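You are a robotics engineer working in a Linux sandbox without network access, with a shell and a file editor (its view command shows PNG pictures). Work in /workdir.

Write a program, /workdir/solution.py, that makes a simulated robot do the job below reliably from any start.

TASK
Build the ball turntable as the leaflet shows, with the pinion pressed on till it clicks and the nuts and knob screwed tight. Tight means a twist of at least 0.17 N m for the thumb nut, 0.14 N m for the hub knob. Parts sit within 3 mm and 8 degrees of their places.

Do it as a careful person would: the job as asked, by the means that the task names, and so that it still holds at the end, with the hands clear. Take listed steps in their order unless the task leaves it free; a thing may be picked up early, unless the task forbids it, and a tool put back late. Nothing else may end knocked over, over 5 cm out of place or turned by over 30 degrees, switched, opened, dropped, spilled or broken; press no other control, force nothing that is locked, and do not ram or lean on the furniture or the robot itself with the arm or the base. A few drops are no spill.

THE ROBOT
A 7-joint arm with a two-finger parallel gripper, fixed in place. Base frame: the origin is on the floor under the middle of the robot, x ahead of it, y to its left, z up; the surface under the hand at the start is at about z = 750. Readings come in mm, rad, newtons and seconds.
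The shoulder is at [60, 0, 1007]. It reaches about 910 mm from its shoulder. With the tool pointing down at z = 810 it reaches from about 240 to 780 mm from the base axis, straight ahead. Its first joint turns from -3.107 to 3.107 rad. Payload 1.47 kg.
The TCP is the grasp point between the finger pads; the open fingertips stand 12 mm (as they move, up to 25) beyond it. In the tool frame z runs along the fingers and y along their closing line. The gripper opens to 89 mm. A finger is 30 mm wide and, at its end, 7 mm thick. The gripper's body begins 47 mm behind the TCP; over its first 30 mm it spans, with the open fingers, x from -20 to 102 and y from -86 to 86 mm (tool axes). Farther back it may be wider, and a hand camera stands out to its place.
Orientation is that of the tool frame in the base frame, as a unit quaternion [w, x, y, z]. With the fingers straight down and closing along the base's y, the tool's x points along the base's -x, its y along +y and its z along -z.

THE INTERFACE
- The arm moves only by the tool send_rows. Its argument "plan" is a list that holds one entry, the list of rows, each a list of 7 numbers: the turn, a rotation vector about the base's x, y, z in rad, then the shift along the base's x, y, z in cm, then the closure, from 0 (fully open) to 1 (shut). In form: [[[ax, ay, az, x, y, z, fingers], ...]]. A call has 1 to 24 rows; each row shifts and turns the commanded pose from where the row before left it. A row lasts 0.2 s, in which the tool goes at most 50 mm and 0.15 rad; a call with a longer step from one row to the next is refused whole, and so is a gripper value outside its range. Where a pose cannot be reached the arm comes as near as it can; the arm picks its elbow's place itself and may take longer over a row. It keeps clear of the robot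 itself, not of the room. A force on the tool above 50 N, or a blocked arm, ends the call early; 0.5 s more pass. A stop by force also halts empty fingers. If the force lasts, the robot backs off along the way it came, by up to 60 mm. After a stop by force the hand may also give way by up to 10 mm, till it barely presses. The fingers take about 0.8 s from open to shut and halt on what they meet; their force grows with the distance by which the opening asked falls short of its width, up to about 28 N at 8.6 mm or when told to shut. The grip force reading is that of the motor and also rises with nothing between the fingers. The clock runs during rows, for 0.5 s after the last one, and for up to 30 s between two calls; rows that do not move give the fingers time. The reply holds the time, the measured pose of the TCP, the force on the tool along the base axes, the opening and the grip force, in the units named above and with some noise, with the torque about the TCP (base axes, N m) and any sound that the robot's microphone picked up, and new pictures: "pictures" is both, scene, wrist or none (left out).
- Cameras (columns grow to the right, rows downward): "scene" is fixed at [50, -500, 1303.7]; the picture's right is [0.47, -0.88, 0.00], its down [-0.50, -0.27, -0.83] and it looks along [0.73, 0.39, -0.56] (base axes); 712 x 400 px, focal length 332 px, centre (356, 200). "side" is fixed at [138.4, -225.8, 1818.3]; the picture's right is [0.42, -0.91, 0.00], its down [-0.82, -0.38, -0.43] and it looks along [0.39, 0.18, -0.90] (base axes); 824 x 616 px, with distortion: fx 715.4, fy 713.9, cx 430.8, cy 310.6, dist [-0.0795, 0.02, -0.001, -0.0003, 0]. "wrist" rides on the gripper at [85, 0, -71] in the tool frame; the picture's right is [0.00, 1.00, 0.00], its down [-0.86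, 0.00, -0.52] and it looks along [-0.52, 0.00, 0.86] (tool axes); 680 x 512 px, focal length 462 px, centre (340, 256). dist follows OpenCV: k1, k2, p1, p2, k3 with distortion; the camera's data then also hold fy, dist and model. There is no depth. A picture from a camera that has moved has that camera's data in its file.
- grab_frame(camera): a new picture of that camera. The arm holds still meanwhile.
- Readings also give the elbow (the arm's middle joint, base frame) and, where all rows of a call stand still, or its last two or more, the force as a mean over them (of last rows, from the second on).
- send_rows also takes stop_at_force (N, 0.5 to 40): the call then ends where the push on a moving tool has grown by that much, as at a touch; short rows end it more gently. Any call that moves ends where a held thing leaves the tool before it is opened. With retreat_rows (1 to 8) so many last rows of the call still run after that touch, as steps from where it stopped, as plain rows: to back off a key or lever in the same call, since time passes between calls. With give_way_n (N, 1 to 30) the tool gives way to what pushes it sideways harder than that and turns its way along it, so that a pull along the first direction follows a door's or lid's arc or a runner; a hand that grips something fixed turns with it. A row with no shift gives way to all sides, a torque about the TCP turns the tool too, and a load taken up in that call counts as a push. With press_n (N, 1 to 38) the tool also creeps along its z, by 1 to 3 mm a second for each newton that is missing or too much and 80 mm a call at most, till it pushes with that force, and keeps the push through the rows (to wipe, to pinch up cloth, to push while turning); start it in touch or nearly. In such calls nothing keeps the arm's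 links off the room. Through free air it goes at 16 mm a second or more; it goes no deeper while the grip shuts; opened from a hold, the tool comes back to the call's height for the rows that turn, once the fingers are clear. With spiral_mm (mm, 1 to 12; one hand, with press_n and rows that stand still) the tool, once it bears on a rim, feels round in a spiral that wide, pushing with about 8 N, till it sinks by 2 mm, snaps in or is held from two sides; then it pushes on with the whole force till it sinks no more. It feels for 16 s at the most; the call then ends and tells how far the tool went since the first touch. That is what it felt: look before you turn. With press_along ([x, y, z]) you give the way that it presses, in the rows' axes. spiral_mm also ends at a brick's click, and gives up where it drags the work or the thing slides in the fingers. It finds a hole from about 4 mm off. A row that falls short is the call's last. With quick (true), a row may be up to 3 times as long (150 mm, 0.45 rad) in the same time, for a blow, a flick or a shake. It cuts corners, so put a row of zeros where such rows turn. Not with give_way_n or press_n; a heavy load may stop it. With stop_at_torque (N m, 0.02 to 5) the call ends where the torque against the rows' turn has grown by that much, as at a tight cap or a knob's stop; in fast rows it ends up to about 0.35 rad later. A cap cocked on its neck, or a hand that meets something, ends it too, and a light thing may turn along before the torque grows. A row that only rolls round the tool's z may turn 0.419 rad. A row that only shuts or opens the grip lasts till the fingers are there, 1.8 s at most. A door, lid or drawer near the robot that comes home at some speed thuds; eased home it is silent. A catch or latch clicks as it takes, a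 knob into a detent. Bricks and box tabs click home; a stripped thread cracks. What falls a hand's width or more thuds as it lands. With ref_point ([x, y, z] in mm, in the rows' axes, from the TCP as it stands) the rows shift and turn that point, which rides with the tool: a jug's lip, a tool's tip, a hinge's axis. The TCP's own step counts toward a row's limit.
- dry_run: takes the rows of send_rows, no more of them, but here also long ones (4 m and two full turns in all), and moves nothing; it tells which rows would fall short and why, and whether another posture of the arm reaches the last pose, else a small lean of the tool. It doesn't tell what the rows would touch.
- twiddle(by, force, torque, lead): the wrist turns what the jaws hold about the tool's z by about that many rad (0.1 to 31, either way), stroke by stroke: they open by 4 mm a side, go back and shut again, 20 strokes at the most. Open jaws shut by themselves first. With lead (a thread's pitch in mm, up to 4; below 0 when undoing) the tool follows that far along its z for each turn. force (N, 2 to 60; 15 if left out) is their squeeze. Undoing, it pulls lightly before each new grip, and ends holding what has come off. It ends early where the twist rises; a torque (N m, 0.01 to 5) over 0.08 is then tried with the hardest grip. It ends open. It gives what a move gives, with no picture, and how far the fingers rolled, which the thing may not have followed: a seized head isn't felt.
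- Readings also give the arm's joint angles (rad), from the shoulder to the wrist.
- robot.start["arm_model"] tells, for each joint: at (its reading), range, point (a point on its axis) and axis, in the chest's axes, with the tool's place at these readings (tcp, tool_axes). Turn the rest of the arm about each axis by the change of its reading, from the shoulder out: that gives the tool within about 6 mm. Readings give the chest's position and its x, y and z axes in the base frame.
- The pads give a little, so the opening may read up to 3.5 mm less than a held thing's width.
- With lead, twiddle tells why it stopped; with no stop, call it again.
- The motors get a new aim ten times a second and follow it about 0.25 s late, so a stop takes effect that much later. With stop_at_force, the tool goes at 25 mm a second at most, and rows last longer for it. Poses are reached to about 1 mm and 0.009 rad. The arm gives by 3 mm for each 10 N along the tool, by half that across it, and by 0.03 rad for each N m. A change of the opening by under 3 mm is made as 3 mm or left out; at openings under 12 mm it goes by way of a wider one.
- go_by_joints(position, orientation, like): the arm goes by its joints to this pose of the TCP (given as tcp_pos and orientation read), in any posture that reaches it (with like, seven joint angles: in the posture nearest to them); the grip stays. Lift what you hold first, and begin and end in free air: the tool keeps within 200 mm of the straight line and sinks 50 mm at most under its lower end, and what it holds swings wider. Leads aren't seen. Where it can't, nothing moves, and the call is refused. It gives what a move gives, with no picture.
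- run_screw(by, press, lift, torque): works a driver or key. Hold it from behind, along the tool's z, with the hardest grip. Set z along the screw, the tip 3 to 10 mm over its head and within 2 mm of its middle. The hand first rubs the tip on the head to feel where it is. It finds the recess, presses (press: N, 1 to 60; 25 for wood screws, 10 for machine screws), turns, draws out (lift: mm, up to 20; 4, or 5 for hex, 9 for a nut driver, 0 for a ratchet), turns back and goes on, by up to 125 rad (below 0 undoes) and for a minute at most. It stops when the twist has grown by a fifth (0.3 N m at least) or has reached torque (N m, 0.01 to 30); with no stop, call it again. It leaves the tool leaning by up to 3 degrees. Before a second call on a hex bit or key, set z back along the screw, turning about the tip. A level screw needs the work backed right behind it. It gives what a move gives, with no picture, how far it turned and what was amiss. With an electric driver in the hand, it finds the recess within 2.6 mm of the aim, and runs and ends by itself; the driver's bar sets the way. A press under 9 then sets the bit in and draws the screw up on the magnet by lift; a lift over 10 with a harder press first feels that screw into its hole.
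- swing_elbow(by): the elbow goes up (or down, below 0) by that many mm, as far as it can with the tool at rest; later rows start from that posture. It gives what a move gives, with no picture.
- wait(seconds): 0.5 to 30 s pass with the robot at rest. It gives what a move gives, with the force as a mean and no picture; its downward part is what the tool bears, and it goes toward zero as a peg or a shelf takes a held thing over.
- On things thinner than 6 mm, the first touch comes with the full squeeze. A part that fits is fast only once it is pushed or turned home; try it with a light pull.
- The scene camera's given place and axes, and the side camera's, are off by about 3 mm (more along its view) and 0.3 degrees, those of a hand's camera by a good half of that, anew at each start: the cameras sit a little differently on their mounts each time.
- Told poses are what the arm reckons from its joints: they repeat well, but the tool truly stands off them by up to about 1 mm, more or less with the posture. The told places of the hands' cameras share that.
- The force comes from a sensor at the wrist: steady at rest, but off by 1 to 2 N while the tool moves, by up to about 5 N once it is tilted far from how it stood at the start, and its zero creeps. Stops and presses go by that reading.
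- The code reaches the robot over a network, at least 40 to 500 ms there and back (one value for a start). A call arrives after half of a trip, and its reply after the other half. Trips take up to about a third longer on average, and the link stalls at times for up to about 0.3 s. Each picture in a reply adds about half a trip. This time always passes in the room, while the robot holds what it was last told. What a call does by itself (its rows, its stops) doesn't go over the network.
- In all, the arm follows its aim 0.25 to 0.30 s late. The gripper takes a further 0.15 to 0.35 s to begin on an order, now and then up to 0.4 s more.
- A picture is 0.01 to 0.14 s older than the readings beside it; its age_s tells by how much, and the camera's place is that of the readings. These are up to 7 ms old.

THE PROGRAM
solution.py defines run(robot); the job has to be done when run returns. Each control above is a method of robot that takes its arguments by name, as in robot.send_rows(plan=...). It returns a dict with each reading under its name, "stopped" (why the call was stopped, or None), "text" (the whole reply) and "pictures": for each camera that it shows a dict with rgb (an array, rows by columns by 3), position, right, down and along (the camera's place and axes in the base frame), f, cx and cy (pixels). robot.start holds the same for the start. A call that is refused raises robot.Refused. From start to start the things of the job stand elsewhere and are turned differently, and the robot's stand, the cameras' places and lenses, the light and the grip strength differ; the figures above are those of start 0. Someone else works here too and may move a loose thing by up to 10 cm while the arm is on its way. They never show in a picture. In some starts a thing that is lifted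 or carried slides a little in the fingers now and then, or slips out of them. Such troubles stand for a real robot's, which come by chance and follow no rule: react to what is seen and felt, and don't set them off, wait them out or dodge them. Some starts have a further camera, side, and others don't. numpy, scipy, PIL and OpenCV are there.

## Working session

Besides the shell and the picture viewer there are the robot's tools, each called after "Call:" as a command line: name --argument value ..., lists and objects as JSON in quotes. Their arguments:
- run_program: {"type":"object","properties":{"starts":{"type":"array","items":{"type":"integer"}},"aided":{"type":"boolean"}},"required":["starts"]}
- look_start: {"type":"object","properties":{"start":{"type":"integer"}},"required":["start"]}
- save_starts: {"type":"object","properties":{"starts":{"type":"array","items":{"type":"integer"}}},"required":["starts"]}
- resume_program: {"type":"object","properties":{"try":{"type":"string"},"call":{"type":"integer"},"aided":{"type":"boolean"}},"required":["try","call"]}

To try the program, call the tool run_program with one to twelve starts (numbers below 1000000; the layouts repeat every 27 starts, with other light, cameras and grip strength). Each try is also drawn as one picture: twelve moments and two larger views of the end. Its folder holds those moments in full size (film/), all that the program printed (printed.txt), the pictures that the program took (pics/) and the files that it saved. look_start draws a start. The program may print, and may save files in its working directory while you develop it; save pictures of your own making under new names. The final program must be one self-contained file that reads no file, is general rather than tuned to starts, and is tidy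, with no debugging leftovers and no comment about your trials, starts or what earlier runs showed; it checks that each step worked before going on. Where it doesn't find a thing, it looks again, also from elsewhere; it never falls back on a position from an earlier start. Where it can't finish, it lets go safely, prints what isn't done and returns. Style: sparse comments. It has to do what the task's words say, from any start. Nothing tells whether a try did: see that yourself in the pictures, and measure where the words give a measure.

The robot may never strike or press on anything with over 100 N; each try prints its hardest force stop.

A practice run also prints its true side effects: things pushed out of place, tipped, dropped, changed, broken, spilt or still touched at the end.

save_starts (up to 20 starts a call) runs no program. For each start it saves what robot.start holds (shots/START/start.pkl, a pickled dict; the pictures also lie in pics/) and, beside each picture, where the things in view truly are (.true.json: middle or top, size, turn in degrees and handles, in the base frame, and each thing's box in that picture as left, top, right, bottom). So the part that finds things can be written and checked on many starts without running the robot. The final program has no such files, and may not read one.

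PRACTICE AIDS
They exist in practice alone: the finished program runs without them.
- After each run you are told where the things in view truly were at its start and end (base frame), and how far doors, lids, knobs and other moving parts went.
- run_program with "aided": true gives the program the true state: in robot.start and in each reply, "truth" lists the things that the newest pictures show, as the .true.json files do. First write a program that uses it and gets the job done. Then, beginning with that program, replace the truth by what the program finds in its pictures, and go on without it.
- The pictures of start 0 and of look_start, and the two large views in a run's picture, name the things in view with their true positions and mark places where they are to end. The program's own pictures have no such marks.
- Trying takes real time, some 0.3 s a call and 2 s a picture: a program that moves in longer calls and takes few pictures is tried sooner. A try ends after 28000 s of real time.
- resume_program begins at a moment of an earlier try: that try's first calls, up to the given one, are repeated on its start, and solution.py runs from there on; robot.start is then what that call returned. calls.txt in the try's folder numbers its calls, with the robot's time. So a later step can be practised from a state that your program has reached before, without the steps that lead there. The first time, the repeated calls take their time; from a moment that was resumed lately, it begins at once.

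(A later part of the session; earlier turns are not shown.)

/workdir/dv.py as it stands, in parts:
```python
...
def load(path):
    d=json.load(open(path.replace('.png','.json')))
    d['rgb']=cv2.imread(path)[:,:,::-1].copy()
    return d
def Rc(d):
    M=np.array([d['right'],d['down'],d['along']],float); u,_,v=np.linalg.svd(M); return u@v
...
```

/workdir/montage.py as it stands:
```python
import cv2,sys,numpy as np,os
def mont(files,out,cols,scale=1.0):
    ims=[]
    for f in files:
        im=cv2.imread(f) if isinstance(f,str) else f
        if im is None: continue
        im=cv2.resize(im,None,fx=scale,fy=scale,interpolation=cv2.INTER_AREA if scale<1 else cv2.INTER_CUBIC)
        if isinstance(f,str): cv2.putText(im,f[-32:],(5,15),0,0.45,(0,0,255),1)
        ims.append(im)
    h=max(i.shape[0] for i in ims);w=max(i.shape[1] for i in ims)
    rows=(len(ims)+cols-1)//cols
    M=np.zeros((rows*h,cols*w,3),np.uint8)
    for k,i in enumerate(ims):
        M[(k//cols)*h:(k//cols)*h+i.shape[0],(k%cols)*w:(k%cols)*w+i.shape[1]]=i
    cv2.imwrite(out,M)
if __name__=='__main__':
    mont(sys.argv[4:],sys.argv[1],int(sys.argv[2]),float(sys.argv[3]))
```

```bash
cd /workdir; mkdir -p src; cat > src/a_head.py <<'E'
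"""Builds the ball turntable of the leaflet with one arm and its wrist camera.

Parts are found by colour and shape, then measured by fitting 3-D edge models
to the pictures. Lengths are in mm, angles in rad, forces in N.
"""
import cv2
import numpy as np
from scipy.spatial.transform import Rotation

PI = np.pi
UP = np.array([0.0, 0.0, 1.0])
DOWN = np.diag([-1.0, 1.0, -1.0])
LENS_AXES = Rotation.from_rotvec([0, -0.5431, 0]).as_matrix() @ np.array(
    [[0.0, -1, 0], [1, 0, 0], [0, 0, 1]])


def vec(*values):
    return np.array(values, float)


def norm(v):
    return np.linalg.norm(v, axis=-1)


def unit(v):
    return v / np.maximum(norm(v), 1e-9)[..., None]


def turn(rotvec):
    return Rotation.from_rotvec(rotvec).as_matrix()


def rotvec(R):
    return Rotation.from_matrix(R).as_rotvec()


def about_z(angle):
    return turn([0, 0, angle])


def wrap(angle, period=2 * PI):
    return (angle + period / 2) % period - period / 2


class Pose:
    def __init__(self, p=(0, 0, 0), R=None):
        self.p = np.array(p, float)
        self.R = np.eye(3) if R is None else np.array(R, float)

    def __call__(self, points):
        return np.asarray(points, float) @ self.R.T + self.p

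    def __matmul__(self, other):
        return Pose(self(other.p), self.R @ other.R)

    def inv(self):
        return Pose(-self.p @ self.R, self.R.T)

    def nudged(self, d):
        """Shifted by d[:3] and turned by d[3:] about its own origin."""
        return Pose(self.p + d[:3], turn(d[3:]) @ self.R)

    @property
    def yaw(self):
        return np.arctan2(self.R[1, 0] - self.R[0, 1], self.R[0, 0] + self.R[1, 1])

    @property
    def tilt(self):
        return np.arccos(np.clip(self.R[2, 2], -1, 1))


def upright(p, yaw=0.0):
    return Pose(p, about_z(yaw))
E
cat > src/b_shape.py <<'E'


# ---------------------------------------------------------------- edge models

class Shape:
    """Edges that a part shows, and the solids that hide what lies behind it."""

    def __init__(self):
        self.points = np.zeros((0, 3))
        self.tangents = np.zeros((0, 3))
        self.cones = []
        self.boxes = []
        self.outlines = []

    def edges(self, points, tangents):
        self.points = np.vstack([self.points, points])
        self.tangents = np.vstack([self.tangents, unit(tangents)])
        return self

    def ring(self, r, z, at=(0, 0)):
        a = np.linspace(0, 2 * PI, int(np.clip(5 * r, 20, 120)), endpoint=False)
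        c, s = np.cos(a), np.sin(a)
        return self.edges(np.c_[at[0] + r * c, at[1] + r * s, z + 0 * a], np.c_[-s, c, 0 * a])

    def line(self, a, b, step=2.0):
        a, b = vec(*a), vec(*b)
        n = max(1, int(norm(b - a) / step))
        t = (np.arange(n)[:, None] + 0.5) / n
        return self.edges(a + t * (b - a), np.tile(b - a, (n, 1)))

    def path(self, corners, z, step=2.0, closed=True):
        corners = list(corners)
        for a, b in zip(corners, corners[1:] + corners[:1] * closed):
            self.line((*a, z), (*b, z), step)
        return self

    def cone(self, r0, z0, z1, r1=None, at=(0, 0), outline=True):
        cone = (at[0], at[1], z0, z1, r0, r0 if r1 is None else r1)
        self.cones.append(cone)
        if outline:
            self.outlines.append(cone)
        return self

    def box(self, low, high):
        self.boxes.append((vec(*low), vec(*high)))
        return self

    def gear(self, teeth, tip, root, z0, z1):
        pitch = 2 * PI / teeth
        for k in range(teeth):
            corners = [(r * np.cos((k + a) * pitch), r * np.sin((k + a) * pitch)) for r, a in
                       ((root, -0.3), (tip, -0.13), (tip, 0.13), (root, 0.3), (root, 0.7))]
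            self.path(corners, z1, closed=False)
        return self.cone(root, z0, z1, outline=False)

    def seen_from(self, eye):
        """Edge points and tangents, with the outlines of the round solids."""
        points, tangents = [self.points], [self.tangents]
        for x, y, z0, z1, r0, r1 in self.outlines:
            d = eye[:2] - (x, y)
            reach = (r0 + (r1 - r0) * (eye[2] - z0) / (z1 - z0)) / max(norm(d), 1e-6)
            if abs(reach) > 0.9:
                continue
            n = max(2, int((z1 - z0) / 1.5))
            t = (np.arange(n)[:, None] + 0.5) / n
            for a in np.arctan2(d[1], d[0]) + np.arccos(reach) * vec(-1, 1):
                low = vec(x + r0 * np.cos(a), y + r0 * np.sin(a), z0)
                high = vec(x + r1 * np.cos(a), y + r1 * np.sin(a), z1)
                points.append(low + t * (high - low))
                tangents.append(np.tile(unit(high - low), (n, 1)))
        return np.vstack(points), np.vstack(tangents)

    def contains(self, P, margin=0.0):
        inside = np.zeros(P.shape[:-1], bool)
        z = P[..., 2]
        for x, y, z0, z1, r0, r1 in self.cones:
            r = r0 + (r1 - r0) * np.clip((z - z0) / (z1 - z0), 0, 1) + margin
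            inside |= ((z > z0 - margin) & (z < z1 + margin)
                       & ((P[..., 0] - x) ** 2 + (P[..., 1] - y) ** 2 < r * r))
        for low, high in self.boxes:
            inside |= np.all((P > low - margin) & (P < high + margin), axis=-1)
        return inside

    def hides(self, points, eye, margin):
        steps = np.r_[np.arange(1.0, 12, 1.0), np.arange(12.0, 160, 2.0)]
        rays = points[:, None] + steps[:, None] * unit(eye - points)[:, None]
        return self.contains(rays, margin).any(axis=1)
E
cat > src/d_view.py <<'E'


# --------------------------------------------------------------------- vision

def sample(image, uv):
    flat = np.ascontiguousarray(uv, np.float32).reshape(-1, 2)
    count = len(flat)
    grid = np.vstack([flat, np.zeros((1024 - count % 1024, 2), np.float32)]).reshape(-1, 1024, 2)
    out = cv2.remap(image, grid, None, cv2.INTER_LINEAR, borderMode=cv2.BORDER_REPLICATE)
    return out.reshape(grid.shape[0] * 1024, -1)[:count].reshape(uv.shape[:-1] + image.shape[2:])


def fingertip(gap):
    """How far the fingertips stand beyond the TCP."""
    return np.sqrt(55.0 ** 2 - (gap / 2 - 9) ** 2) - 29.5


class View:
    """A wrist picture together with the poses of camera and tool."""

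    def __init__(self, reply, lens):
        picture = reply["pictures"]["wrist"]
        self.f, self.centre = picture["f"], vec(picture["cx"], picture["cy"]) - 0.5
        u, _, v = np.linalg.svd(np.array([picture[k] for k in ("right", "down", "along")]).T)
        self.tool = Pose(reply["tcp_pos"], u @ v @ LENS_AXES.T)
        self.gap = reply["finger_gap"]
        self.rgb = cv2.GaussianBlur(picture["rgb"].astype(np.float32), (0, 0), 0.7)
        self.size = vec(*self.rgb.shape[1::-1])
        self.calibrate(lens)

    def calibrate(self, lens):
        self.camera = self.tool @ lens
        self.eye = self.camera.p
        self.free = np.ones(self.rgb.shape[:2], np.uint8)
        tip = fingertip(self.gap)
        for side in (-1, 1):
            corners = [(x * wide, side * (self.gap / 2 + y), tip - back) for x in (-1, 1)
                       for back, wide, thick in ((-0.5, 15, 7.5), (36, 17, 16), (60, 19, 42))
                       for y in (0, thick)]
            hull = cv2.convexHull(np.int32(self.project(self.tool(corners)).round()))
            cv2.fillConvexPoly(self.free, hull, 0)

    def project(self, points):
        q = (points - self.camera.p) @ self.camera.R
        return self.centre + self.f * q[..., :2] / np.maximum(q[..., 2:], 1e-3)

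    def on_plane(self, uv, z):
        uv = np.asarray(uv, float)
        ray = np.concatenate([(uv - self.centre) / self.f, np.ones_like(uv[..., :1])], -1)
        ray = ray @ self.camera.R.T
        return self.eye + ray * ((z - self.eye[2]) / ray[..., 2:])

    def shows(self, uv, border=4):
        inside = np.all((uv > border) & (uv < self.size - border), axis=-1)
        return inside & (sample(self.free, uv) > 0)

    def normals(self, points, tangents):
        along = unit(self.project(points + 0.1 * tangents) - self.project(points))
        return np.c_[-along[:, 1], along[:, 0]]

    def visible(self, shape, pose, others=()):
        """The edge points of the shape (own frame) that nothing hides."""
        eye = pose.inv()(self.eye)
        points, tangents = shape.seen_from(eye)
        keep = self.shows(self.project(pose(points))) & ~shape.hides(points, eye, -0.25)
        for other, where in others:
            back = where.inv()
            keep[keep] = ~other.hides(back(pose(points[keep])), back(self.eye), 0.4)
        return points[keep], tangents[keep]

    def find_edges(self, uv, normals, reach):
        """Offset (pixels, along the normals) and strength of the best edge near each point."""
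        s = np.arange(-np.ceil(reach) - 1.5, np.ceil(reach) + 1.6, 0.5)
        along = np.c_[normals[:, 1], -normals[:, 0]]
        line = uv[:, None] + s[:, None] * normals[:, None]
        profile = sum(sample(self.rgb, line + k * along[:, None]) for k in (-1, 0, 1)) / 3
        slope, s = norm(profile[:, 2:] - profile[:, :-2]), s[1:-1]
        peak = (slope[:, 1:-1] >= slope[:, :-2]) & (slope[:, 1:-1] > slope[:, 2:])
        merit = peak * np.sqrt(slope[:, 1:-1]) * np.exp(-0.5 * (s[1:-1] / (0.7 * reach)) ** 2)
        k, row = merit.argmax(axis=1) + 1, np.arange(len(uv))
        a, b, c = slope[row, k - 1], slope[row, k], slope[row, k + 1]
        offset = s[k] + 0.25 * np.clip((a - c) / np.minimum(a - 2 * b + c, -1e-6), -1, 1)
        return offset, b * peak[row, k - 1]
E
cat > build.sh <<'E'
cat /workdir/src/*.py > /workdir/sol.py
E
sh build.sh
cat >> dv.py <<'E'
import sol
def rep(path,gap=88.8):
    d=load(path); d={k:(np.array(v) if isinstance(v,list) else v) for k,v in d.items()}
    return d
def given_mount(start):
    import pickle
    d=pickle.load(open(f'/workdir/shots/{start}/start.pkl','rb'))
    w=d['pictures']['wrist']; R=Rc(w).T@sol.LENS_AXES.T
    return (w['position']-np.array(d['tcp_pos']))@R
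def view(path,mount,lens=None,gap=88.8):
    d=rep(path); R=Rc(d).T@sol.LENS_AXES.T
    v=sol.View({'pictures':{'wrist':d},'tcp_pos':d['position']-R@mount,'finger_gap':gap},lens or sol.Pose(mount,sol.LENS_AXES))
    v.raw=d['rgb']; return v
def overlay(v,items,s=2,box=None,others=()):
    im=cv2.resize(np.clip(getattr(v,'raw',v.rgb),0,255).astype(np.uint8)[:,:,::-1],None,fx=s,fy=s,interpolation=cv2.INTER_CUBIC)
    alluv=[]
    for sh,po in items:
        P,T=v.visible(sh,po,others); uv=v.project(po(P)); alluv.append(uv)
        for u in uv:
            cv2.circle(im,(int((u[0]+.5)*s*16-8),int((u[1]+.5)*s*16-8)),12,(255,0,255),-1,cv2.LINE_AA,4)
    if box is not None:
        uv=np.vstack(alluv)
        if len(uv)==0: return im[:10,:10]
        lo=np.maximum((uv.min(0)-box)*s,0).astype(int); hi=((uv.max(0)+box)*s).astype(int)
        im=im[lo[1]:hi[1],lo[0]:hi[0]]
    return im
E
cat > calib_dev.py <<'E'
from dv import *
from sol import *
from scipy.optimize import least_squares
import pickle
D0=dict(px=58,py0=-103,py1=89,cx=24.8,cy0=10.2,cy1=60,wall=2.8,ch=7,gapx=10,sx=42.5,rs=2.9,zs=57.5,ri=3,zi=53,rsi=6,zsi=25,my=-47.3,rm=4,zm=99,rsm=8.5,zsm=28)
def base(D):
    g=type('g',(),D); s=Shape()
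    def ln(a,b,n): s.line(a,b,norm(vec(*a)-vec(*b))/(n+.5))
    for x in (-1,1):
        ln((x*g.px,g.py0+5,0),(x*g.px,g.py1-5,0),40)
        ln((x*g.cx,g.cy0,g.ch),(x*g.cx,g.cy1,g.ch),20)
        ln((x*(g.cx-g.wall),g.cy0+4,g.ch),(x*(g.cx-g.wall),g.cy1-4,g.ch),20)
        ln((x*g.cx,g.cy1,g.ch),(x*g.gapx,g.cy1,g.ch),6)
        ln((x*(g.cx-4),g.cy1-g.wall,g.ch),(x*g.gapx,g.cy1-g.wall,g.ch),5)
        ln((x*g.gapx,g.cy1-.5,g.ch),(x*g.gapx,g.cy1-g.wall+.5,g.ch),2)
        s.cone(g.rs,0,50,at=(x*g.sx,0))
    for y in (g.py0,g.py1): ln((-g.px+5,y,0),(g.px-5,y,0),25)
    ln((-g.cx,g.cy0,g.ch),(g.cx,g.cy0,g.ch),20); ln((-g.cx+4,g.cy0+g.wall,g.ch),(g.cx-4,g.cy0+g.wall,g.ch),20)
    def rg(r,z,at):
        a=np.linspace(0,2*PI,30,endpoint=False);c,n=np.cos(a),np.sin(a)
        s.edges(np.c_[at[0]+r*c,at[1]+r*n,z+0*a],np.c_[-n,c,0*a])
    rg(g.rsi,g.zsi,(0,0)); rg(g.rsm,g.zsm,(0,g.my))
    s.cone(g.rsi,0,24.7);s.cone(g.ri,25,52);s.cone(g.rsm,0,27.7,at=(0,g.my));s.cone(g.rm,28,90,at=(0,g.my))
    return s
def run(sets,free,D,iters=(8,6,4,3,2,2,1.5),pose0=None):
    # sets: list of (start, [paths])
    ns=len(sets); views=[]
    for k,(st,paths) in enumerate(sets):
        m=given_mount(st)
        for p in paths: views.append((k,m,view(p,m)))
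    x=np.zeros(len(free)+ns*10+3*len(views)); x[:len(free)]=[D[k] for k in free]
    def un(x):
        d=dict(D);d.update(zip(free,x[:len(free)])); o=x[len(free):len(free)+10*ns].reshape(ns,10); e=x[len(free)+10*ns:].reshape(-1,3)
        return base(d),d,o,e
    def setv(i,o,e,mask=False):
        k,m,v=views[i]; lens=Pose(m,LENS_AXES).nudged(o[k,:6]*[1,1,1,.001,.001,.001])
        if mask: v.calibrate(lens)
        else: v.camera=v.tool@lens; v.eye=v.camera.p
        return v,upright(pose0[k]+o[k,6:9]+e[i],o[k,9]*.001)
    for reach in iters:
        sh,d,o,e=un(x); meas=[]
        for i in range(len(views)):
            v,po=setv(i,o,e,True); eye=po.inv()(v.eye)
            P,T=sh.seen_from(eye); keep=v.shows(v.project(po(P)))&~sh.hides(P,eye,-.25)
            uv=v.project(po(P[keep])); n=v.normals(po(P[keep]),T[keep]@po.R.T); off,g=v.find_edges(uv,n,reach)
            meas.append((keep,uv+off[:,None]*n,n,np.clip((g-3)/15,0,1),eye))
        def res(x):
            sh,d,o,e=un(x); r=[]
            for i,(keep,t,n,w,eye) in enumerate(meas):
                v,po=setv(i,o,e); P,_=sh.seen_from(eye)
                r.append(w*((v.project(po(P[keep]))-t)*n).sum(1))
            return np.concatenate(r+[(o[:,:6]/[1.5,1.5,1.5,3,3,3]).ravel()*.5,e.ravel()*.5/.3])
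        s=least_squares(res,x,loss='soft_l1',f_scale=max(.3,reach/6),max_nfev=5); x=s.x
        print(reach,np.median(abs(s.fun)).round(3))
    sh,d,o,e=un(x)
    print({k:round(float(v),2) for k,v in d.items()}); print(o.round(2)); print(e.round(2).tolist())
    return views,sh,[setv(i,o,e,True) for i in range(len(views))],[Pose(given_mount(s[0]),LENS_AXES).nudged(o[k,:6]*[1,1,1,.001,.001,.001]) for k,s in enumerate(sets)]
if __name__=='__main__':
    import glob
    f0=sorted(glob.glob('runs/005_start0/pics/*wrist.png')); f1=sorted(glob.glob('runs/005_start27/pics/*wrist.png'))
    sets=[(0,f0[2:4]+f0[12:18]+[f'runs/004_start0/pics/{n:03d}_wrist.png' for n in (21,23,25,40)]),(27,f1[2:4]+f1[12:18])]
    free=[k for k in D0 if k not in('zs','zi','zm')]
    views,sh,vp,lens=run(sets,free,D0,pose0=[vec(580,-14,766)]*2)
    pickle.dump({0:lens[0],27:lens[1]},open('lens.pkl','wb'))
    for l in lens: print(l.p,rotvec(l.R@LENS_AXES.T))
    mont([overlay(vp[i][0],[(sh,vp[i][1])],2,10) for i in (9,10,3,16)],'pics/m1.png',2,0.75)
E
time python3 calib_dev.py
```

```text
8 0.458
6 0.294
4 0.22
3 0.197
2 0.189
2 0.188
1.5 0.187
{'px': 56.7, 'py0': -99.92, 'py1': 87.27, 'cx': 24.47, 'cy0': 10.06, 'cy1': 59.04, 'wall': 2.81, 'ch': 7.58, 'gapx': 10.73, 'sx': 41.93, 'rs': 2.79, 'zs': 57.5, 'ri': 2.84, 'zi': 53.0, 'rsi': 5.79, 'zsi': 27.62, 'my': -46.47, 'rm': 3.79, 'zm': 99.0, 'rsm': 8.76, 'zsm': 28.14}
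[[-1.64  0.66  1.33  0.89  1.52  7.76 -0.43  0.11  0.73 -6.27]
 [-0.39 -1.28  0.03  2.45 -0.38 -0.57  0.06  0.49  3.9   0.79]]
[[-1.27, 0.5, -0.67], [0.66, 0.27, -0.21], [0.16, -0.09, -0.07], [0.12, -0.36, -0.08], [0.06, -0.04, 0.58], [-0.04, 0.01, 0.4], [-0.09, 0.2, -0.04], [0.22, 0.09, 0.03], [-0.31, -0.18, -0.11], [0.07, -0.21, 0.11], [-0.04, -0.65, -0.06], [-0.33, 0.88, 0.73], [-0.05, 0.15, 1.09], [0.17, 0.02, 0.27], [-0.02, 0.01, -0.24], [-0.09, -0.17, -0.07], [0.04, -0.11, 0.04], [0.05, 0.1, 0.01], [-0.06, 0.01, -0.33], [-0.01, -0.03, 0.0]]
[ 83.36365266   0.2163937  -69.72317436] [0.00089191 0.00151566 0.00775529]
[ 85.12511914  -1.52284835 -71.18731877] [ 0.00244697 -0.00037685 -0.000568  ]
real	0m24.474s
user	0m29.068s
sys	0m0.430s
```

View /workdir/pics/m1.png

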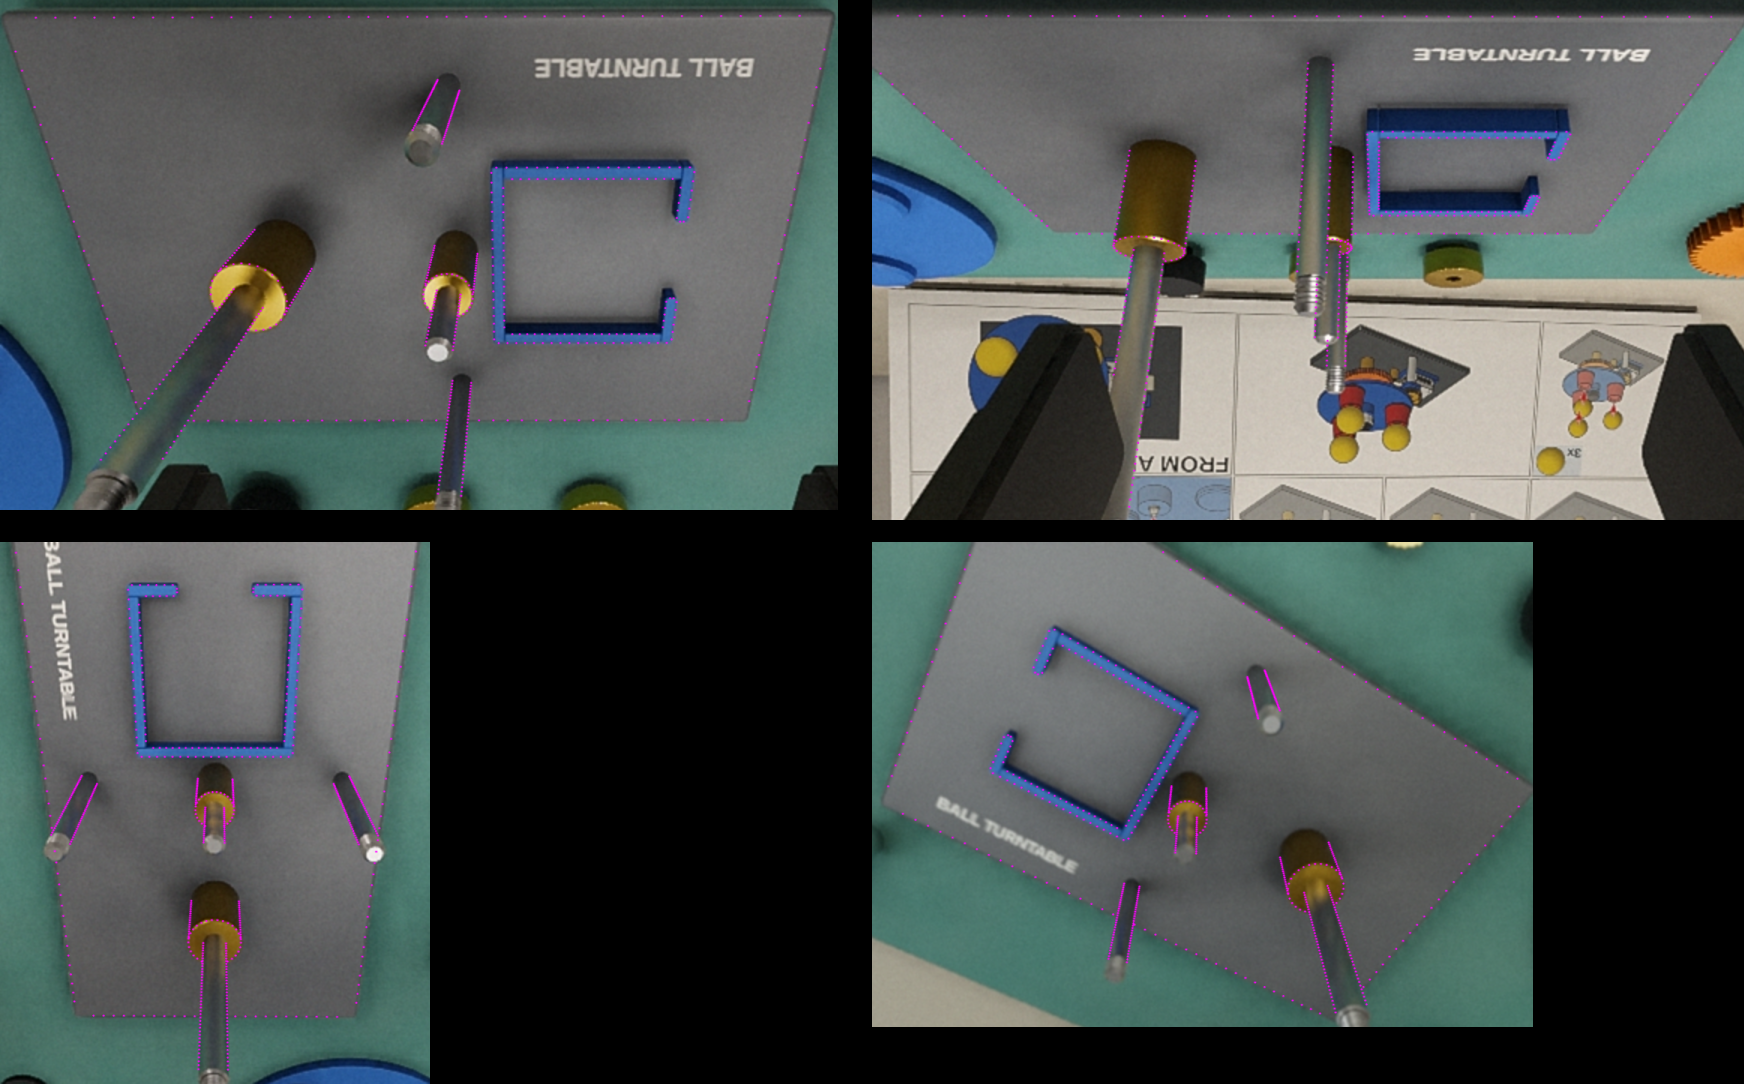

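```bash
cd /workdir; cat > src/f_arm.py <<'E'


# ------------------------------------------------------------------------ arm

def hand(p, yaw, lean=(0, 0, 0)):
    """Tool pose: fingers down, turned by yaw, then leant by a rotation vector."""
    return Pose(p, turn(lean) @ about_z(yaw) @ DOWN)


def yaw_and_lean(pose):
    axis = np.cross(UP, -pose.R[:, 2])
    lean = unit(axis) * np.arctan2(norm(axis), -pose.R[2, 2])
    return Pose(R=turn(-lean) @ pose.R @ DOWN).yaw, lean


def wrist_angle(pose):
    """About the reading of the last joint in the upright posture."""
    return wrap(np.arctan2(pose.p[1], pose.p[0]) - PI - yaw_and_lean(pose)[0])


class Arm:
    OPEN = 88.9

    def __init__(self, robot):
        self.robot = robot
        self.closure = 0.0
        self.take(robot.start, True)

    def take(self, reply, resync=False):
        self.reply = reply
        w, x, y, z = reply["orientation"]
        self.pose = Pose(reply["tcp_pos"], Rotation.from_quat([x, y, z, w]).as_matrix())
        self.gap = reply["finger_gap"]
        self.force = vec(*reply["ft_force"])
        self.stopped = reply["stopped"]
        if resync or self.stopped:
            self.aim = self.pose
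        return reply

    def send(self, rows, **options):
        while len(rows) > 24:
            self.send(rows[:24], **{k: v for k, v in options.items() if k != "pictures"})
            rows = rows[24:] if not self.stopped else []
        if not rows:
            return self.reply
        plan = [[[float(v) for v in row] for row in rows]]
        return self.take(self.robot.send_rows(plan=plan, **options))

    def still(self, count=1):
        return [[0, 0, 0, 0, 0, 0, self.closure]] * count

    def rows_to(self, goal, step):
        """Rows from the aim to the goal, the way round that the wrist allows."""
        start = self.aim
        (yaw0, lean0), (yaw1, lean1) = yaw_and_lean(start), yaw_and_lean(goal)
        swing = np.arctan2(goal.p[1], goal.p[0]) - np.arctan2(start.p[1], start.p[0])
        spin = wrap(yaw1 - yaw0)
        if abs(spin) > 0.5:
            spin = swing - (wrist_angle(goal) - wrist_angle(start))
        count = int(np.ceil(max(norm(goal.p - start.p) / step,
                                (abs(spin) + norm(lean1 - lean0)) / 0.145, 1)))
        rows = []
        for t in np.arange(1, count + 1) / count:
            pose = hand(start.p + t * (goal.p - start.p), yaw0 + t * spin,
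                        lean0 + t * (lean1 - lean0))
            rows.append([*rotvec(pose.R @ self.aim.R.T), *(pose.p - self.aim.p) / 10, self.closure])
            self.aim = pose
        return rows

    def move(self, *goals, step=48.0, rest=0, **options):
        rows = [row for goal in goals for row in self.rows_to(goal, step)]
        return self.send(rows + self.still(rest), **options)

    def by_joints(self, goal):
        x, y, z, w = Rotation.from_matrix(goal.R).as_quat()
        like = [np.arctan2(goal.p[1], goal.p[0]), 0.2, 0, 1.7, 0, 1.3, wrist_angle(goal)]
        self.take(self.robot.go_by_joints(
            position=goal.p.tolist(), orientation=[float(v) for v in (w, x, y, z)],
            like=[float(v) for v in like]))
        self.aim = self.pose if self.stopped else goal
E
sh build.sh
cat > devrun.py <<'E'
import pickle, cv2, numpy as np
class Rec:
    """Wraps the robot, keeps every reply with a wrist picture (without the pixels)."""
    def __init__(s,robot):
        s.r=robot; s.start=robot.start; s.Refused=robot.Refused; s.log=[]; s.tag=None; s.n=0
    def __getattr__(s,name):
        f=getattr(s.r,name)
        def g(**k):
            rep=f(**k); s.n+=1
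            if rep.get('pictures') and 'wrist' in rep['pictures']:
                d={a:b for a,b in rep.items() if a!='pictures'}
                w=dict(rep['pictures']['wrist']); w['png']=cv2.imencode('.png',w.pop('rgb')[:,:,::-1])[1]
                d['pictures']={'wrist':w}; d['tag']=s.tag; d['n']=s.n
                s.log.append(d)
            return rep
        return g
    def save(s):
        pickle.dump(s.log,open('log.pkl','wb'))
def readlog(path):
    L=pickle.load(open(path,'rb'))
    for d in L:
        w=d['pictures']['wrist']; w['rgb']=cv2.imdecode(w.pop('png'),1)[:,:,::-1].copy()
    return L
E
cat > solution.py <<'E'
import sys,time; sys.path.insert(0,'/workdir')
from sol import *
from devrun import Rec
def camera_at(eye,target,yaw=-PI/2):
    base=hand([0,0,0],yaw); d0=base.R@LENS_AXES[:,2]; d=unit(vec(*target)-vec(*eye))
    ax=np.cross(d0,d); R=turn(unit(ax)*np.arctan2(norm(ax),d0@d))@base.R
    return Pose(vec(*eye)-R@vec(85,0,-71),R)
def run(robot):
    t0=time.time()
    robot=Rec(robot); a=Arm(robot); truth=robot.start['truth']
    def shot(tag,*goals):
        robot.tag=tag; a.move(*goals,rest=2,pictures='wrist')
        e=norm(a.pose.p-goals[-1].p)
        if e>1 or a.stopped: print(tag,e,a.stopped,a.reply['joint angles'])
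    ys=(420,210,0,-210,-400)
    poses=[camera_at((520,.65*y+60,1180),(550,y,750)) for y in ys]
    a.by_joints(poses[0])
    for p in poses: shot('survey',p); print(p.p.round(),a.reply['joint angles'])
    br=[t for t in truth if t['name']=='bridge plate'][0]['centre']
    o=vec(br[0]+42,br[1]-169,0)
    shot('base',hand(o+(0,-10,960),-PI/2))
    shot('base',hand(o+(0,-10,900),-PI))
    shot('base',hand(o+(0,-40,900),-1.5*PI))
    shot('base',hand(o+(-20,-10,900),-1.25*PI))
    shot('base',hand(o+(0,20,890),-.75*PI))
    shot('base',hand(o+(0,30,890),-.5*PI))
    def visit(name,c,top):
        up=hand([*a.aim.p[:2],930],-PI/2)
        d=norm(a.aim.p[:2]-vec(*c[:2])); near=abs(c[1]-o[1]+47)<160 or abs(a.aim.p[1]-o[1]+47)<160 or (c[1]-o[1])*(a.aim.p[1]-o[1])<0
        g=hand([c[0],c[1],max(top+45,850 if abs(c[1]-o[1]+47)<160 else 0)],-PI/2)
        shot(name,*([up,hand([*c[:2],930],-PI/2)] if near else [hand([*c[:2],870],-PI/2)]),g)
    seen=set()
    for t in sorted(truth,key=lambda t:-t['centre'][1]):
        if t['name'] in seen and t['name'] not in('spacer tube','ball stand'): continue
        if t['centre'][0]>725: continue
        seen.add(t['name']); visit(t['name'],t['centre'],t['foot_top_z'][1])
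    shot('finger',hand([*a.aim.p[:2],930],-PI/2),hand([330,0,880],-PI/2))
    for g in (40,24,12):
        a.closure=1-g/88.9; a.send(a.still(),pictures='wrist')
    robot.save(); print('real',t0,time.time()-t0)
E
```

```text
(no output)
```

Call:
run_program --starts '[0,2,3,5,8,9,12,17,20,21,24,26]' --aided true

```text
start 0: the program ran to its end; ended at 69 s after 29 calls; force stops 0; side effects: none; picture: runs/007_start0/film.png
truly, at the start (base frame, mm): pancake stepper middle [395.0, 332.0, 768.0], turned 64.0 degrees; double gear middle [556.0, 279.0, 765.0], turned -17.0 degrees; ball bearing middle [568.0, 215.0, 767.0], turned -90.0 degrees; big gear middle [658.0, 158.0, 774.0], turned -90.0 degrees; spacer tube middle [685.0, 280.0, 779.0], turned -90.0 degrees; spacer tube middle [501.0, 77.0, 779.0], turned 43.0 degrees; bridge plate middle [538.0, 155.0, 767.0], turned 0.0 degrees; round platter middle [640.0, -212.0, 766.0], turned -90.0 degrees; ball stand middle [695.0, -332.0, 771.0], turned -90.0 degrees; practice ball middle [459.0, -102.0, 776.0], turned -44.0 degrees; ball stand middle [611.0, -339.0, 771.0], turned 176.0 degrees; practice ball middle [409.0, -408.0, 770.0], turned 13.0 degrees; ball stand middle [550.0, -346.0, 771.0], turned -36.0 degrees; practice ball middle [502.0, -275.0, 776.0], turned -154.0 degrees; thumb nut middle [682.0, 30.0, 762.0], turned -90.0 degrees; thumb nut middle [682.0, -25.0, 762.0], turned -90.0 degrees
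truly, at the end (base frame, mm): pancake stepper middle [395.0, 332.0, 768.0], turned 64.0 degrees; double gear middle [556.0, 279.0, 765.0], turned -17.0 degrees; ball bearing middle [568.0, 215.0, 767.0], turned -90.0 degrees; big gear middle [658.0, 158.0, 774.0], turned -90.0 degrees; spacer tube middle [685.0, 280.0, 779.0], turned -90.0 degrees; spacer tube middle [501.0, 77.0, 779.0], turned 43.0 degrees; bridge plate middle [538.0, 155.0, 767.0], turned 0.0 degrees; round platter middle [640.0, -212.0, 766.0], turned -90.0 degrees; ball stand middle [695.0, -332.0, 771.0], turned -90.0 degrees; practice ball middle [459.0, -102.0, 776.0], turned -44.0 degrees; ball stand middle [611.0, -339.0, 771.0], turned 176.0 degrees; practice ball middle [409.0, -408.0, 770.0], turned 13.0 degrees; ball stand middle [550.0, -346.0, 771.0], turned -36.0 degrees; practice ball middle [502.0, -275.0, 776.0], turned -154.0 degrees; thumb nut middle [682.0, 30.0, 762.0], turned -90.0 degrees; thumb nut middle [682.0, -25.0, 762.0], turned -90.0 degrees
[ 528.  318. 1071.] [-0.07, 0.038, 0.463, 1.901, 0.785, 0.993, -1.6]
[ 528.  164. 1075.] [-0.211, -0.072, 0.293, 1.918, 0.623, 1.25, -1.716]
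[ 528.   10. 1082.] [-0.326, -0.056, 0.141, 1.82, 0.422, 1.414, -1.871]
[ 527. -142. 1091.] [-0.431, 0.068, 0.016, 1.614, 0.241, 1.513, -2.042]
[ 527. -277. 1100.] [-0.534, 0.262, -0.073, 1.33, 0.143, 1.571, -2.211]
base 1.0816653826391711 None [-0.047, 0.237, 0.0, 1.946, 0.003, 0.958, -0.047]
base 1.170469991071976 None [0.068, 0.248, -0.185, 1.936, 0.056, 0.962, 1.428]
bridge plate 1.2083045973594686 None [-0.082, 0.351, 0.41, 2.101, -0.208, 0.726, -1.107]
thumb nut 1.1874342087037841 None [-0.169, 0.648, 0.283, 1.503, -0.197, 1.018, -1.407]
practice ball 1.2688577540449875 None [-0.445, -0.01, 0.194, 2.426, 0.005, 0.723, -1.822]
round platter 1.1575836902790304 None [-0.494, 0.62, 0.183, 1.531, -0.122, 1.002, -1.848]
ball stand 100.22903770864005 None [-0.497, 1.136, 0.141, 0.389, -0.124, 1.618, -2.016]
ball stand 99.89599591575228 None [-0.738, 0.613, 0.288, 1.319, -0.175, 1.234, -2.011]
ball stand 99.44732273922712 None [-0.836, 0.431, 0.286, 1.599, -0.131, 1.133, -2.086]
finger 99.44878078689555 None [-0.545, -0.857, 0.469, 2.621, 0.358, 1.337, -1.878]
real 1798135972.7844503 97.51225447654724

start 2: the program ran to its end; ended at 68 s after 28 calls; force stops 0; side effects: none; picture: runs/007_start2/film.png
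truly, at the start (base frame, mm): pancake stepper middle [484.0, 338.0, 773.0], turned -148.0 degrees; double gear middle [602.0, 275.0, 765.0], turned -90.0 degrees; ball bearing middle [568.0, 215.0, 767.0], turned -90.0 degrees; big gear middle [658.0, 138.0, 774.0], turned -22.0 degrees; spacer tube middle [685.0, 280.0, 779.0], turned -90.0 degrees; spacer tube middle [677.0, 244.0, 779.0], turned -141.0 degrees; bridge plate middle [538.0, 155.0, 767.0], turned 0.0 degrees; round platter middle [675.0, -226.0, 766.0], turned -93.0 degrees; ball stand middle [737.0, -379.0, 768.0], turned 17.0 degrees; practice ball middle [492.0, -170.0, 777.0], turned -90.0 degrees; ball stand middle [627.0, -332.0, 771.0], turned -90.0 degrees; practice ball middle [377.0, -366.0, 770.0], turned -92.0 degrees; ball stand middle [559.0, -332.0, 771.0], turned -90.0 degrees; practice ball middle [345.0, -275.0, 770.0], turned -104.0 degrees; thumb nut middle [682.0, 30.0, 762.0], turned -90.0 degrees; thumb nut middle [682.0, -25.0, 762.0], turned -90.0 degrees
truly, at the end (base frame, mm): pancake stepper middle [484.0, 338.0, 773.0], turned -148.0 degrees; double gear middle [602.0, 275.0, 765.0], turned -90.0 degrees; ball bearing middle [568.0, 215.0, 767.0], turned -90.0 degrees; big gear middle [658.0, 138.0, 774.0], turned -22.0 degrees; spacer tube middle [685.0, 280.0, 779.0], turned -90.0 degrees; spacer tube middle [677.0, 244.0, 779.0], turned -141.0 degrees; bridge plate middle [538.0, 155.0, 767.0], turned 0.0 degrees; round platter middle [675.0, -226.0, 766.0], turned -93.0 degrees; ball stand middle [737.0, -379.0, 768.0], turned 17.0 degrees; practice ball middle [492.0, -170.0, 777.0], turned -90.0 degrees; ball stand middle [627.0, -332.0, 771.0], turned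 -90.0 degrees; practice ball middle [377.0, -366.0, 770.0], turned -92.0 degrees; ball stand middle [559.0, -332.0, 771.0], turned -90.0 degrees; practice ball middle [345.0, -275.0, 770.0], turned -104.0 degrees; thumb nut middle [682.0, 30.0, 762.0], turned -90.0 degrees; thumb nut middle [682.0, -25.0, 762.0], turned -90.0 degrees
[ 528.  318. 1071.] [-0.052, 0.042, 0.442, 1.895, 0.789, 0.998, -1.599]
[ 528.  164. 1075.] [-0.192, -0.077, 0.274, 1.927, 0.628, 1.243, -1.723]
[ 528.   10. 1082.] [-0.309, -0.056, 0.122, 1.822, 0.421, 1.41, -1.871]
[ 527. -142. 1091.] [-0.412, 0.068, -0.002, 1.614, 0.241, 1.511, -2.044]
[ 527. -277. 1100.] [-0.517, 0.265, -0.093, 1.323, 0.143, 1.574, -2.21]
base 1.0770329614269056 None [-0.035, 0.237, -0.014, 1.944, 0.007, 0.963, -0.054]
base 1.0344080432788778 None [-0.051, 0.248, 0.065, 1.962, -0.021, 0.932, -0.761]
double gear 1.220655561573322 None [0.192, 0.653, 0.344, 1.604, -0.258, 0.93, -0.944]
big gear 1.0344080432788674 None [-0.016, 0.639, 0.307, 1.555, -0.22, 0.981, -1.215]
thumb nut 1.3304134695650216 None [-0.161, 0.649, 0.272, 1.494, -0.192, 1.025, -1.412]
practice ball 1.0440306508910202 None [-0.525, 0.15, 0.152, 2.227, -0.033, 0.77, -1.922]
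round platter 1.0344080432788674 None [-0.442, 0.798, 0.131, 1.311, -0.11, 1.042, -1.866]
finger 1.3601470508735627 None [-0.358, -0.635, 0.374, 2.834, 0.272, 0.929, -1.791]
real 1798136010.4446335 92.27941513061523

start 3: the program ran to its end; ended at 79 s after 28 calls; force stops 0; side effects: none; picture: runs/007_start3/film.png
truly, at the start (base frame, mm): pancake stepper middle [466.0, 514.0, 774.0], turned -167.0 degrees; double gear middle [612.0, 507.0, 765.0], turned -139.0 degrees; ball bearing middle [568.0, 415.0, 767.0], turned -90.0 degrees; big gear middle [658.0, 358.0, 774.0], turned -90.0 degrees; spacer tube middle [518.0, 294.0, 779.0], turned 76.0 degrees; spacer tube middle [487.0, 313.0, 779.0], turned -131.0 degrees; bridge plate middle [538.0, 355.0, 767.0], turned 0.0 degrees; round platter middle [640.0, -12.0, 766.0], turned -90.0 degrees; ball stand middle [741.0, -117.0, 768.0], turned 25.0 degrees; practice ball middle [492.0, 30.0, 777.0], turned -90.0 degrees; ball stand middle [530.0, -69.0, 771.0], turned -91.0 degrees; practice ball middle [361.0, -53.0, 770.0], turned 36.0 degrees; ball stand middle [559.0, -132.0, 771.0], turned -90.0 degrees; practice ball middle [395.0, -158.0, 770.0], turned 133.0 degrees; thumb nut middle [689.0, 252.0, 762.0], turned -10.0 degrees; thumb nut middle [682.0, 175.0, 762.0], turned -90.0 degrees
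truly, at the end (base frame, mm): pancake stepper middle [466.0, 514.0, 774.0], turned -167.0 degrees; double gear middle [612.0, 507.0, 765.0], turned -139.0 degrees; ball bearing middle [568.0, 415.0, 767.0], turned -90.0 degrees; big gear middle [658.0, 358.0, 774.0], turned -90.0 degrees; spacer tube middle [518.0, 294.0, 779.0], turned 76.0 degrees; spacer tube middle [487.0, 313.0, 779.0], turned -131.0 degrees; bridge plate middle [538.0, 355.0, 767.0], turned 0.0 degrees; round platter middle [640.0, -12.0, 766.0], turned -90.0 degrees; ball stand middle [741.0, -117.0, 768.0], turned 25.0 degrees; practice ball middle [492.0, 30.0, 777.0], turned -90.0 degrees; ball stand middle [530.0, -69.0, 771.0], turned -91.0 degrees; practice ball middle [361.0, -53.0, 770.0], turned 36.0 degrees; ball stand middle [559.0, -132.0, 771.0], turned -90.0 degrees; practice ball middle [395.0, -158.0, 770.0], turned 133.0 degrees; thumb nut middle [689.0, 252.0, 762.0], turned -10.0 degrees; thumb nut middle [682.0, 175.0, 762.0], turned -90.0 degrees
[ 528.  318. 1071.] [0.038, 0.037, 0.351, 1.901, 0.798, 0.997, -1.606]
[ 528.  164. 1075.] [-0.103, -0.072, 0.19, 1.923, 0.62, 1.243, -1.716]
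[ 528.   10. 1082.] [-0.223, -0.058, 0.044, 1.824, 0.414, 1.408, -1.864]
[ 527. -142. 1091.] [-0.337, 0.068, -0.082, 1.614, 0.248, 1.513, -2.047]
[ 527. -277. 1100.] [-0.452, 0.264, -0.171, 1.33, 0.162, 1.573, -2.22]
double gear 63.49346423058048 None [0.74, 1.267, 0.29, 0.356, -0.276, 1.531, -0.73]
ball bearing 62.05014101515 None [0.552, 0.632, 0.241, 1.496, -0.164, 1.035, -0.738]
big gear 62.008547797864125 None [0.44, 0.752, 0.215, 1.225, -0.157, 1.18, -0.911]
bridge plate 62.89077833832238 None [0.456, 0.429, 0.267, 1.82, -0.14, 0.911, -0.785]
spacer tube 62.993729846707744 None [0.407, 0.175, 0.297, 2.072, -0.065, 0.902, -0.831]
spacer tube 63.22665577112231 None [0.367, 0.209, 0.272, 2.016, -0.07, 0.925, -0.895]
thumb nut 62.22820903738116 None [0.304, 0.639, 0.15, 1.37, -0.099, 1.14, -1.103]
practice ball 62.38485393106243 None [0.058, -0.171, 0.026, 2.459, 0.007, 0.855, -1.491]
round platter 62.37443386516626 None [0.007, 0.288, -0.028, 1.901, 0.01, 0.955, -1.597]
ball stand 62.61221925471098 None [-0.066, -0.003, -0.091, 2.339, 0.0, 0.806, -1.728]
ball stand 62.29967897188555 None [-0.134, 0.127, -0.148, 2.18, 0.024, 0.838, -1.868]
finger 62.38789946776538 None [-0.016, -0.909, 0.021, 2.876, 0.017, 1.175, -1.58]
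real 1798136018.4666665 101.11937260627747

start 5: the program ran to its end; ended at 72 s after 29 calls; force stops 0; side effects: none; picture: runs/007_start5/film.png
truly, at the start (base frame, mm): pancake stepper middle [516.0, 356.0, 768.0], turned 150.0 degrees; double gear middle [612.0, 305.0, 765.0], turned 7.0 degrees; ball bearing middle [568.0, 215.0, 767.0], turned -90.0 degrees; big gear middle [667.0, 142.0, 774.0], turned 61.0 degrees; spacer tube middle [685.0, 280.0, 779.0], turned -90.0 degrees; spacer tube middle [685.0, 234.0, 779.0], turned -90.0 degrees; bridge plate middle [538.0, 155.0, 767.0], turned 0.0 degrees; round platter middle [640.0, -212.0, 766.0], turned -90.0 degrees; ball stand middle [695.0, -332.0, 771.0], turned -90.0 degrees; practice ball middle [463.0, 27.0, 776.0], turned -152.0 degrees; ball stand middle [627.0, -332.0, 771.0], turned -90.0 degrees; practice ball middle [397.0, -294.0, 770.0], turned 139.0 degrees; ball stand middle [570.0, -347.0, 771.0], turned -31.0 degrees; practice ball middle [470.0, -386.0, 770.0], turned -138.0 degrees; thumb nut middle [688.0, 20.0, 762.0], turned 44.0 degrees; thumb nut middle [682.0, -25.0, 762.0], turned -90.0 degrees
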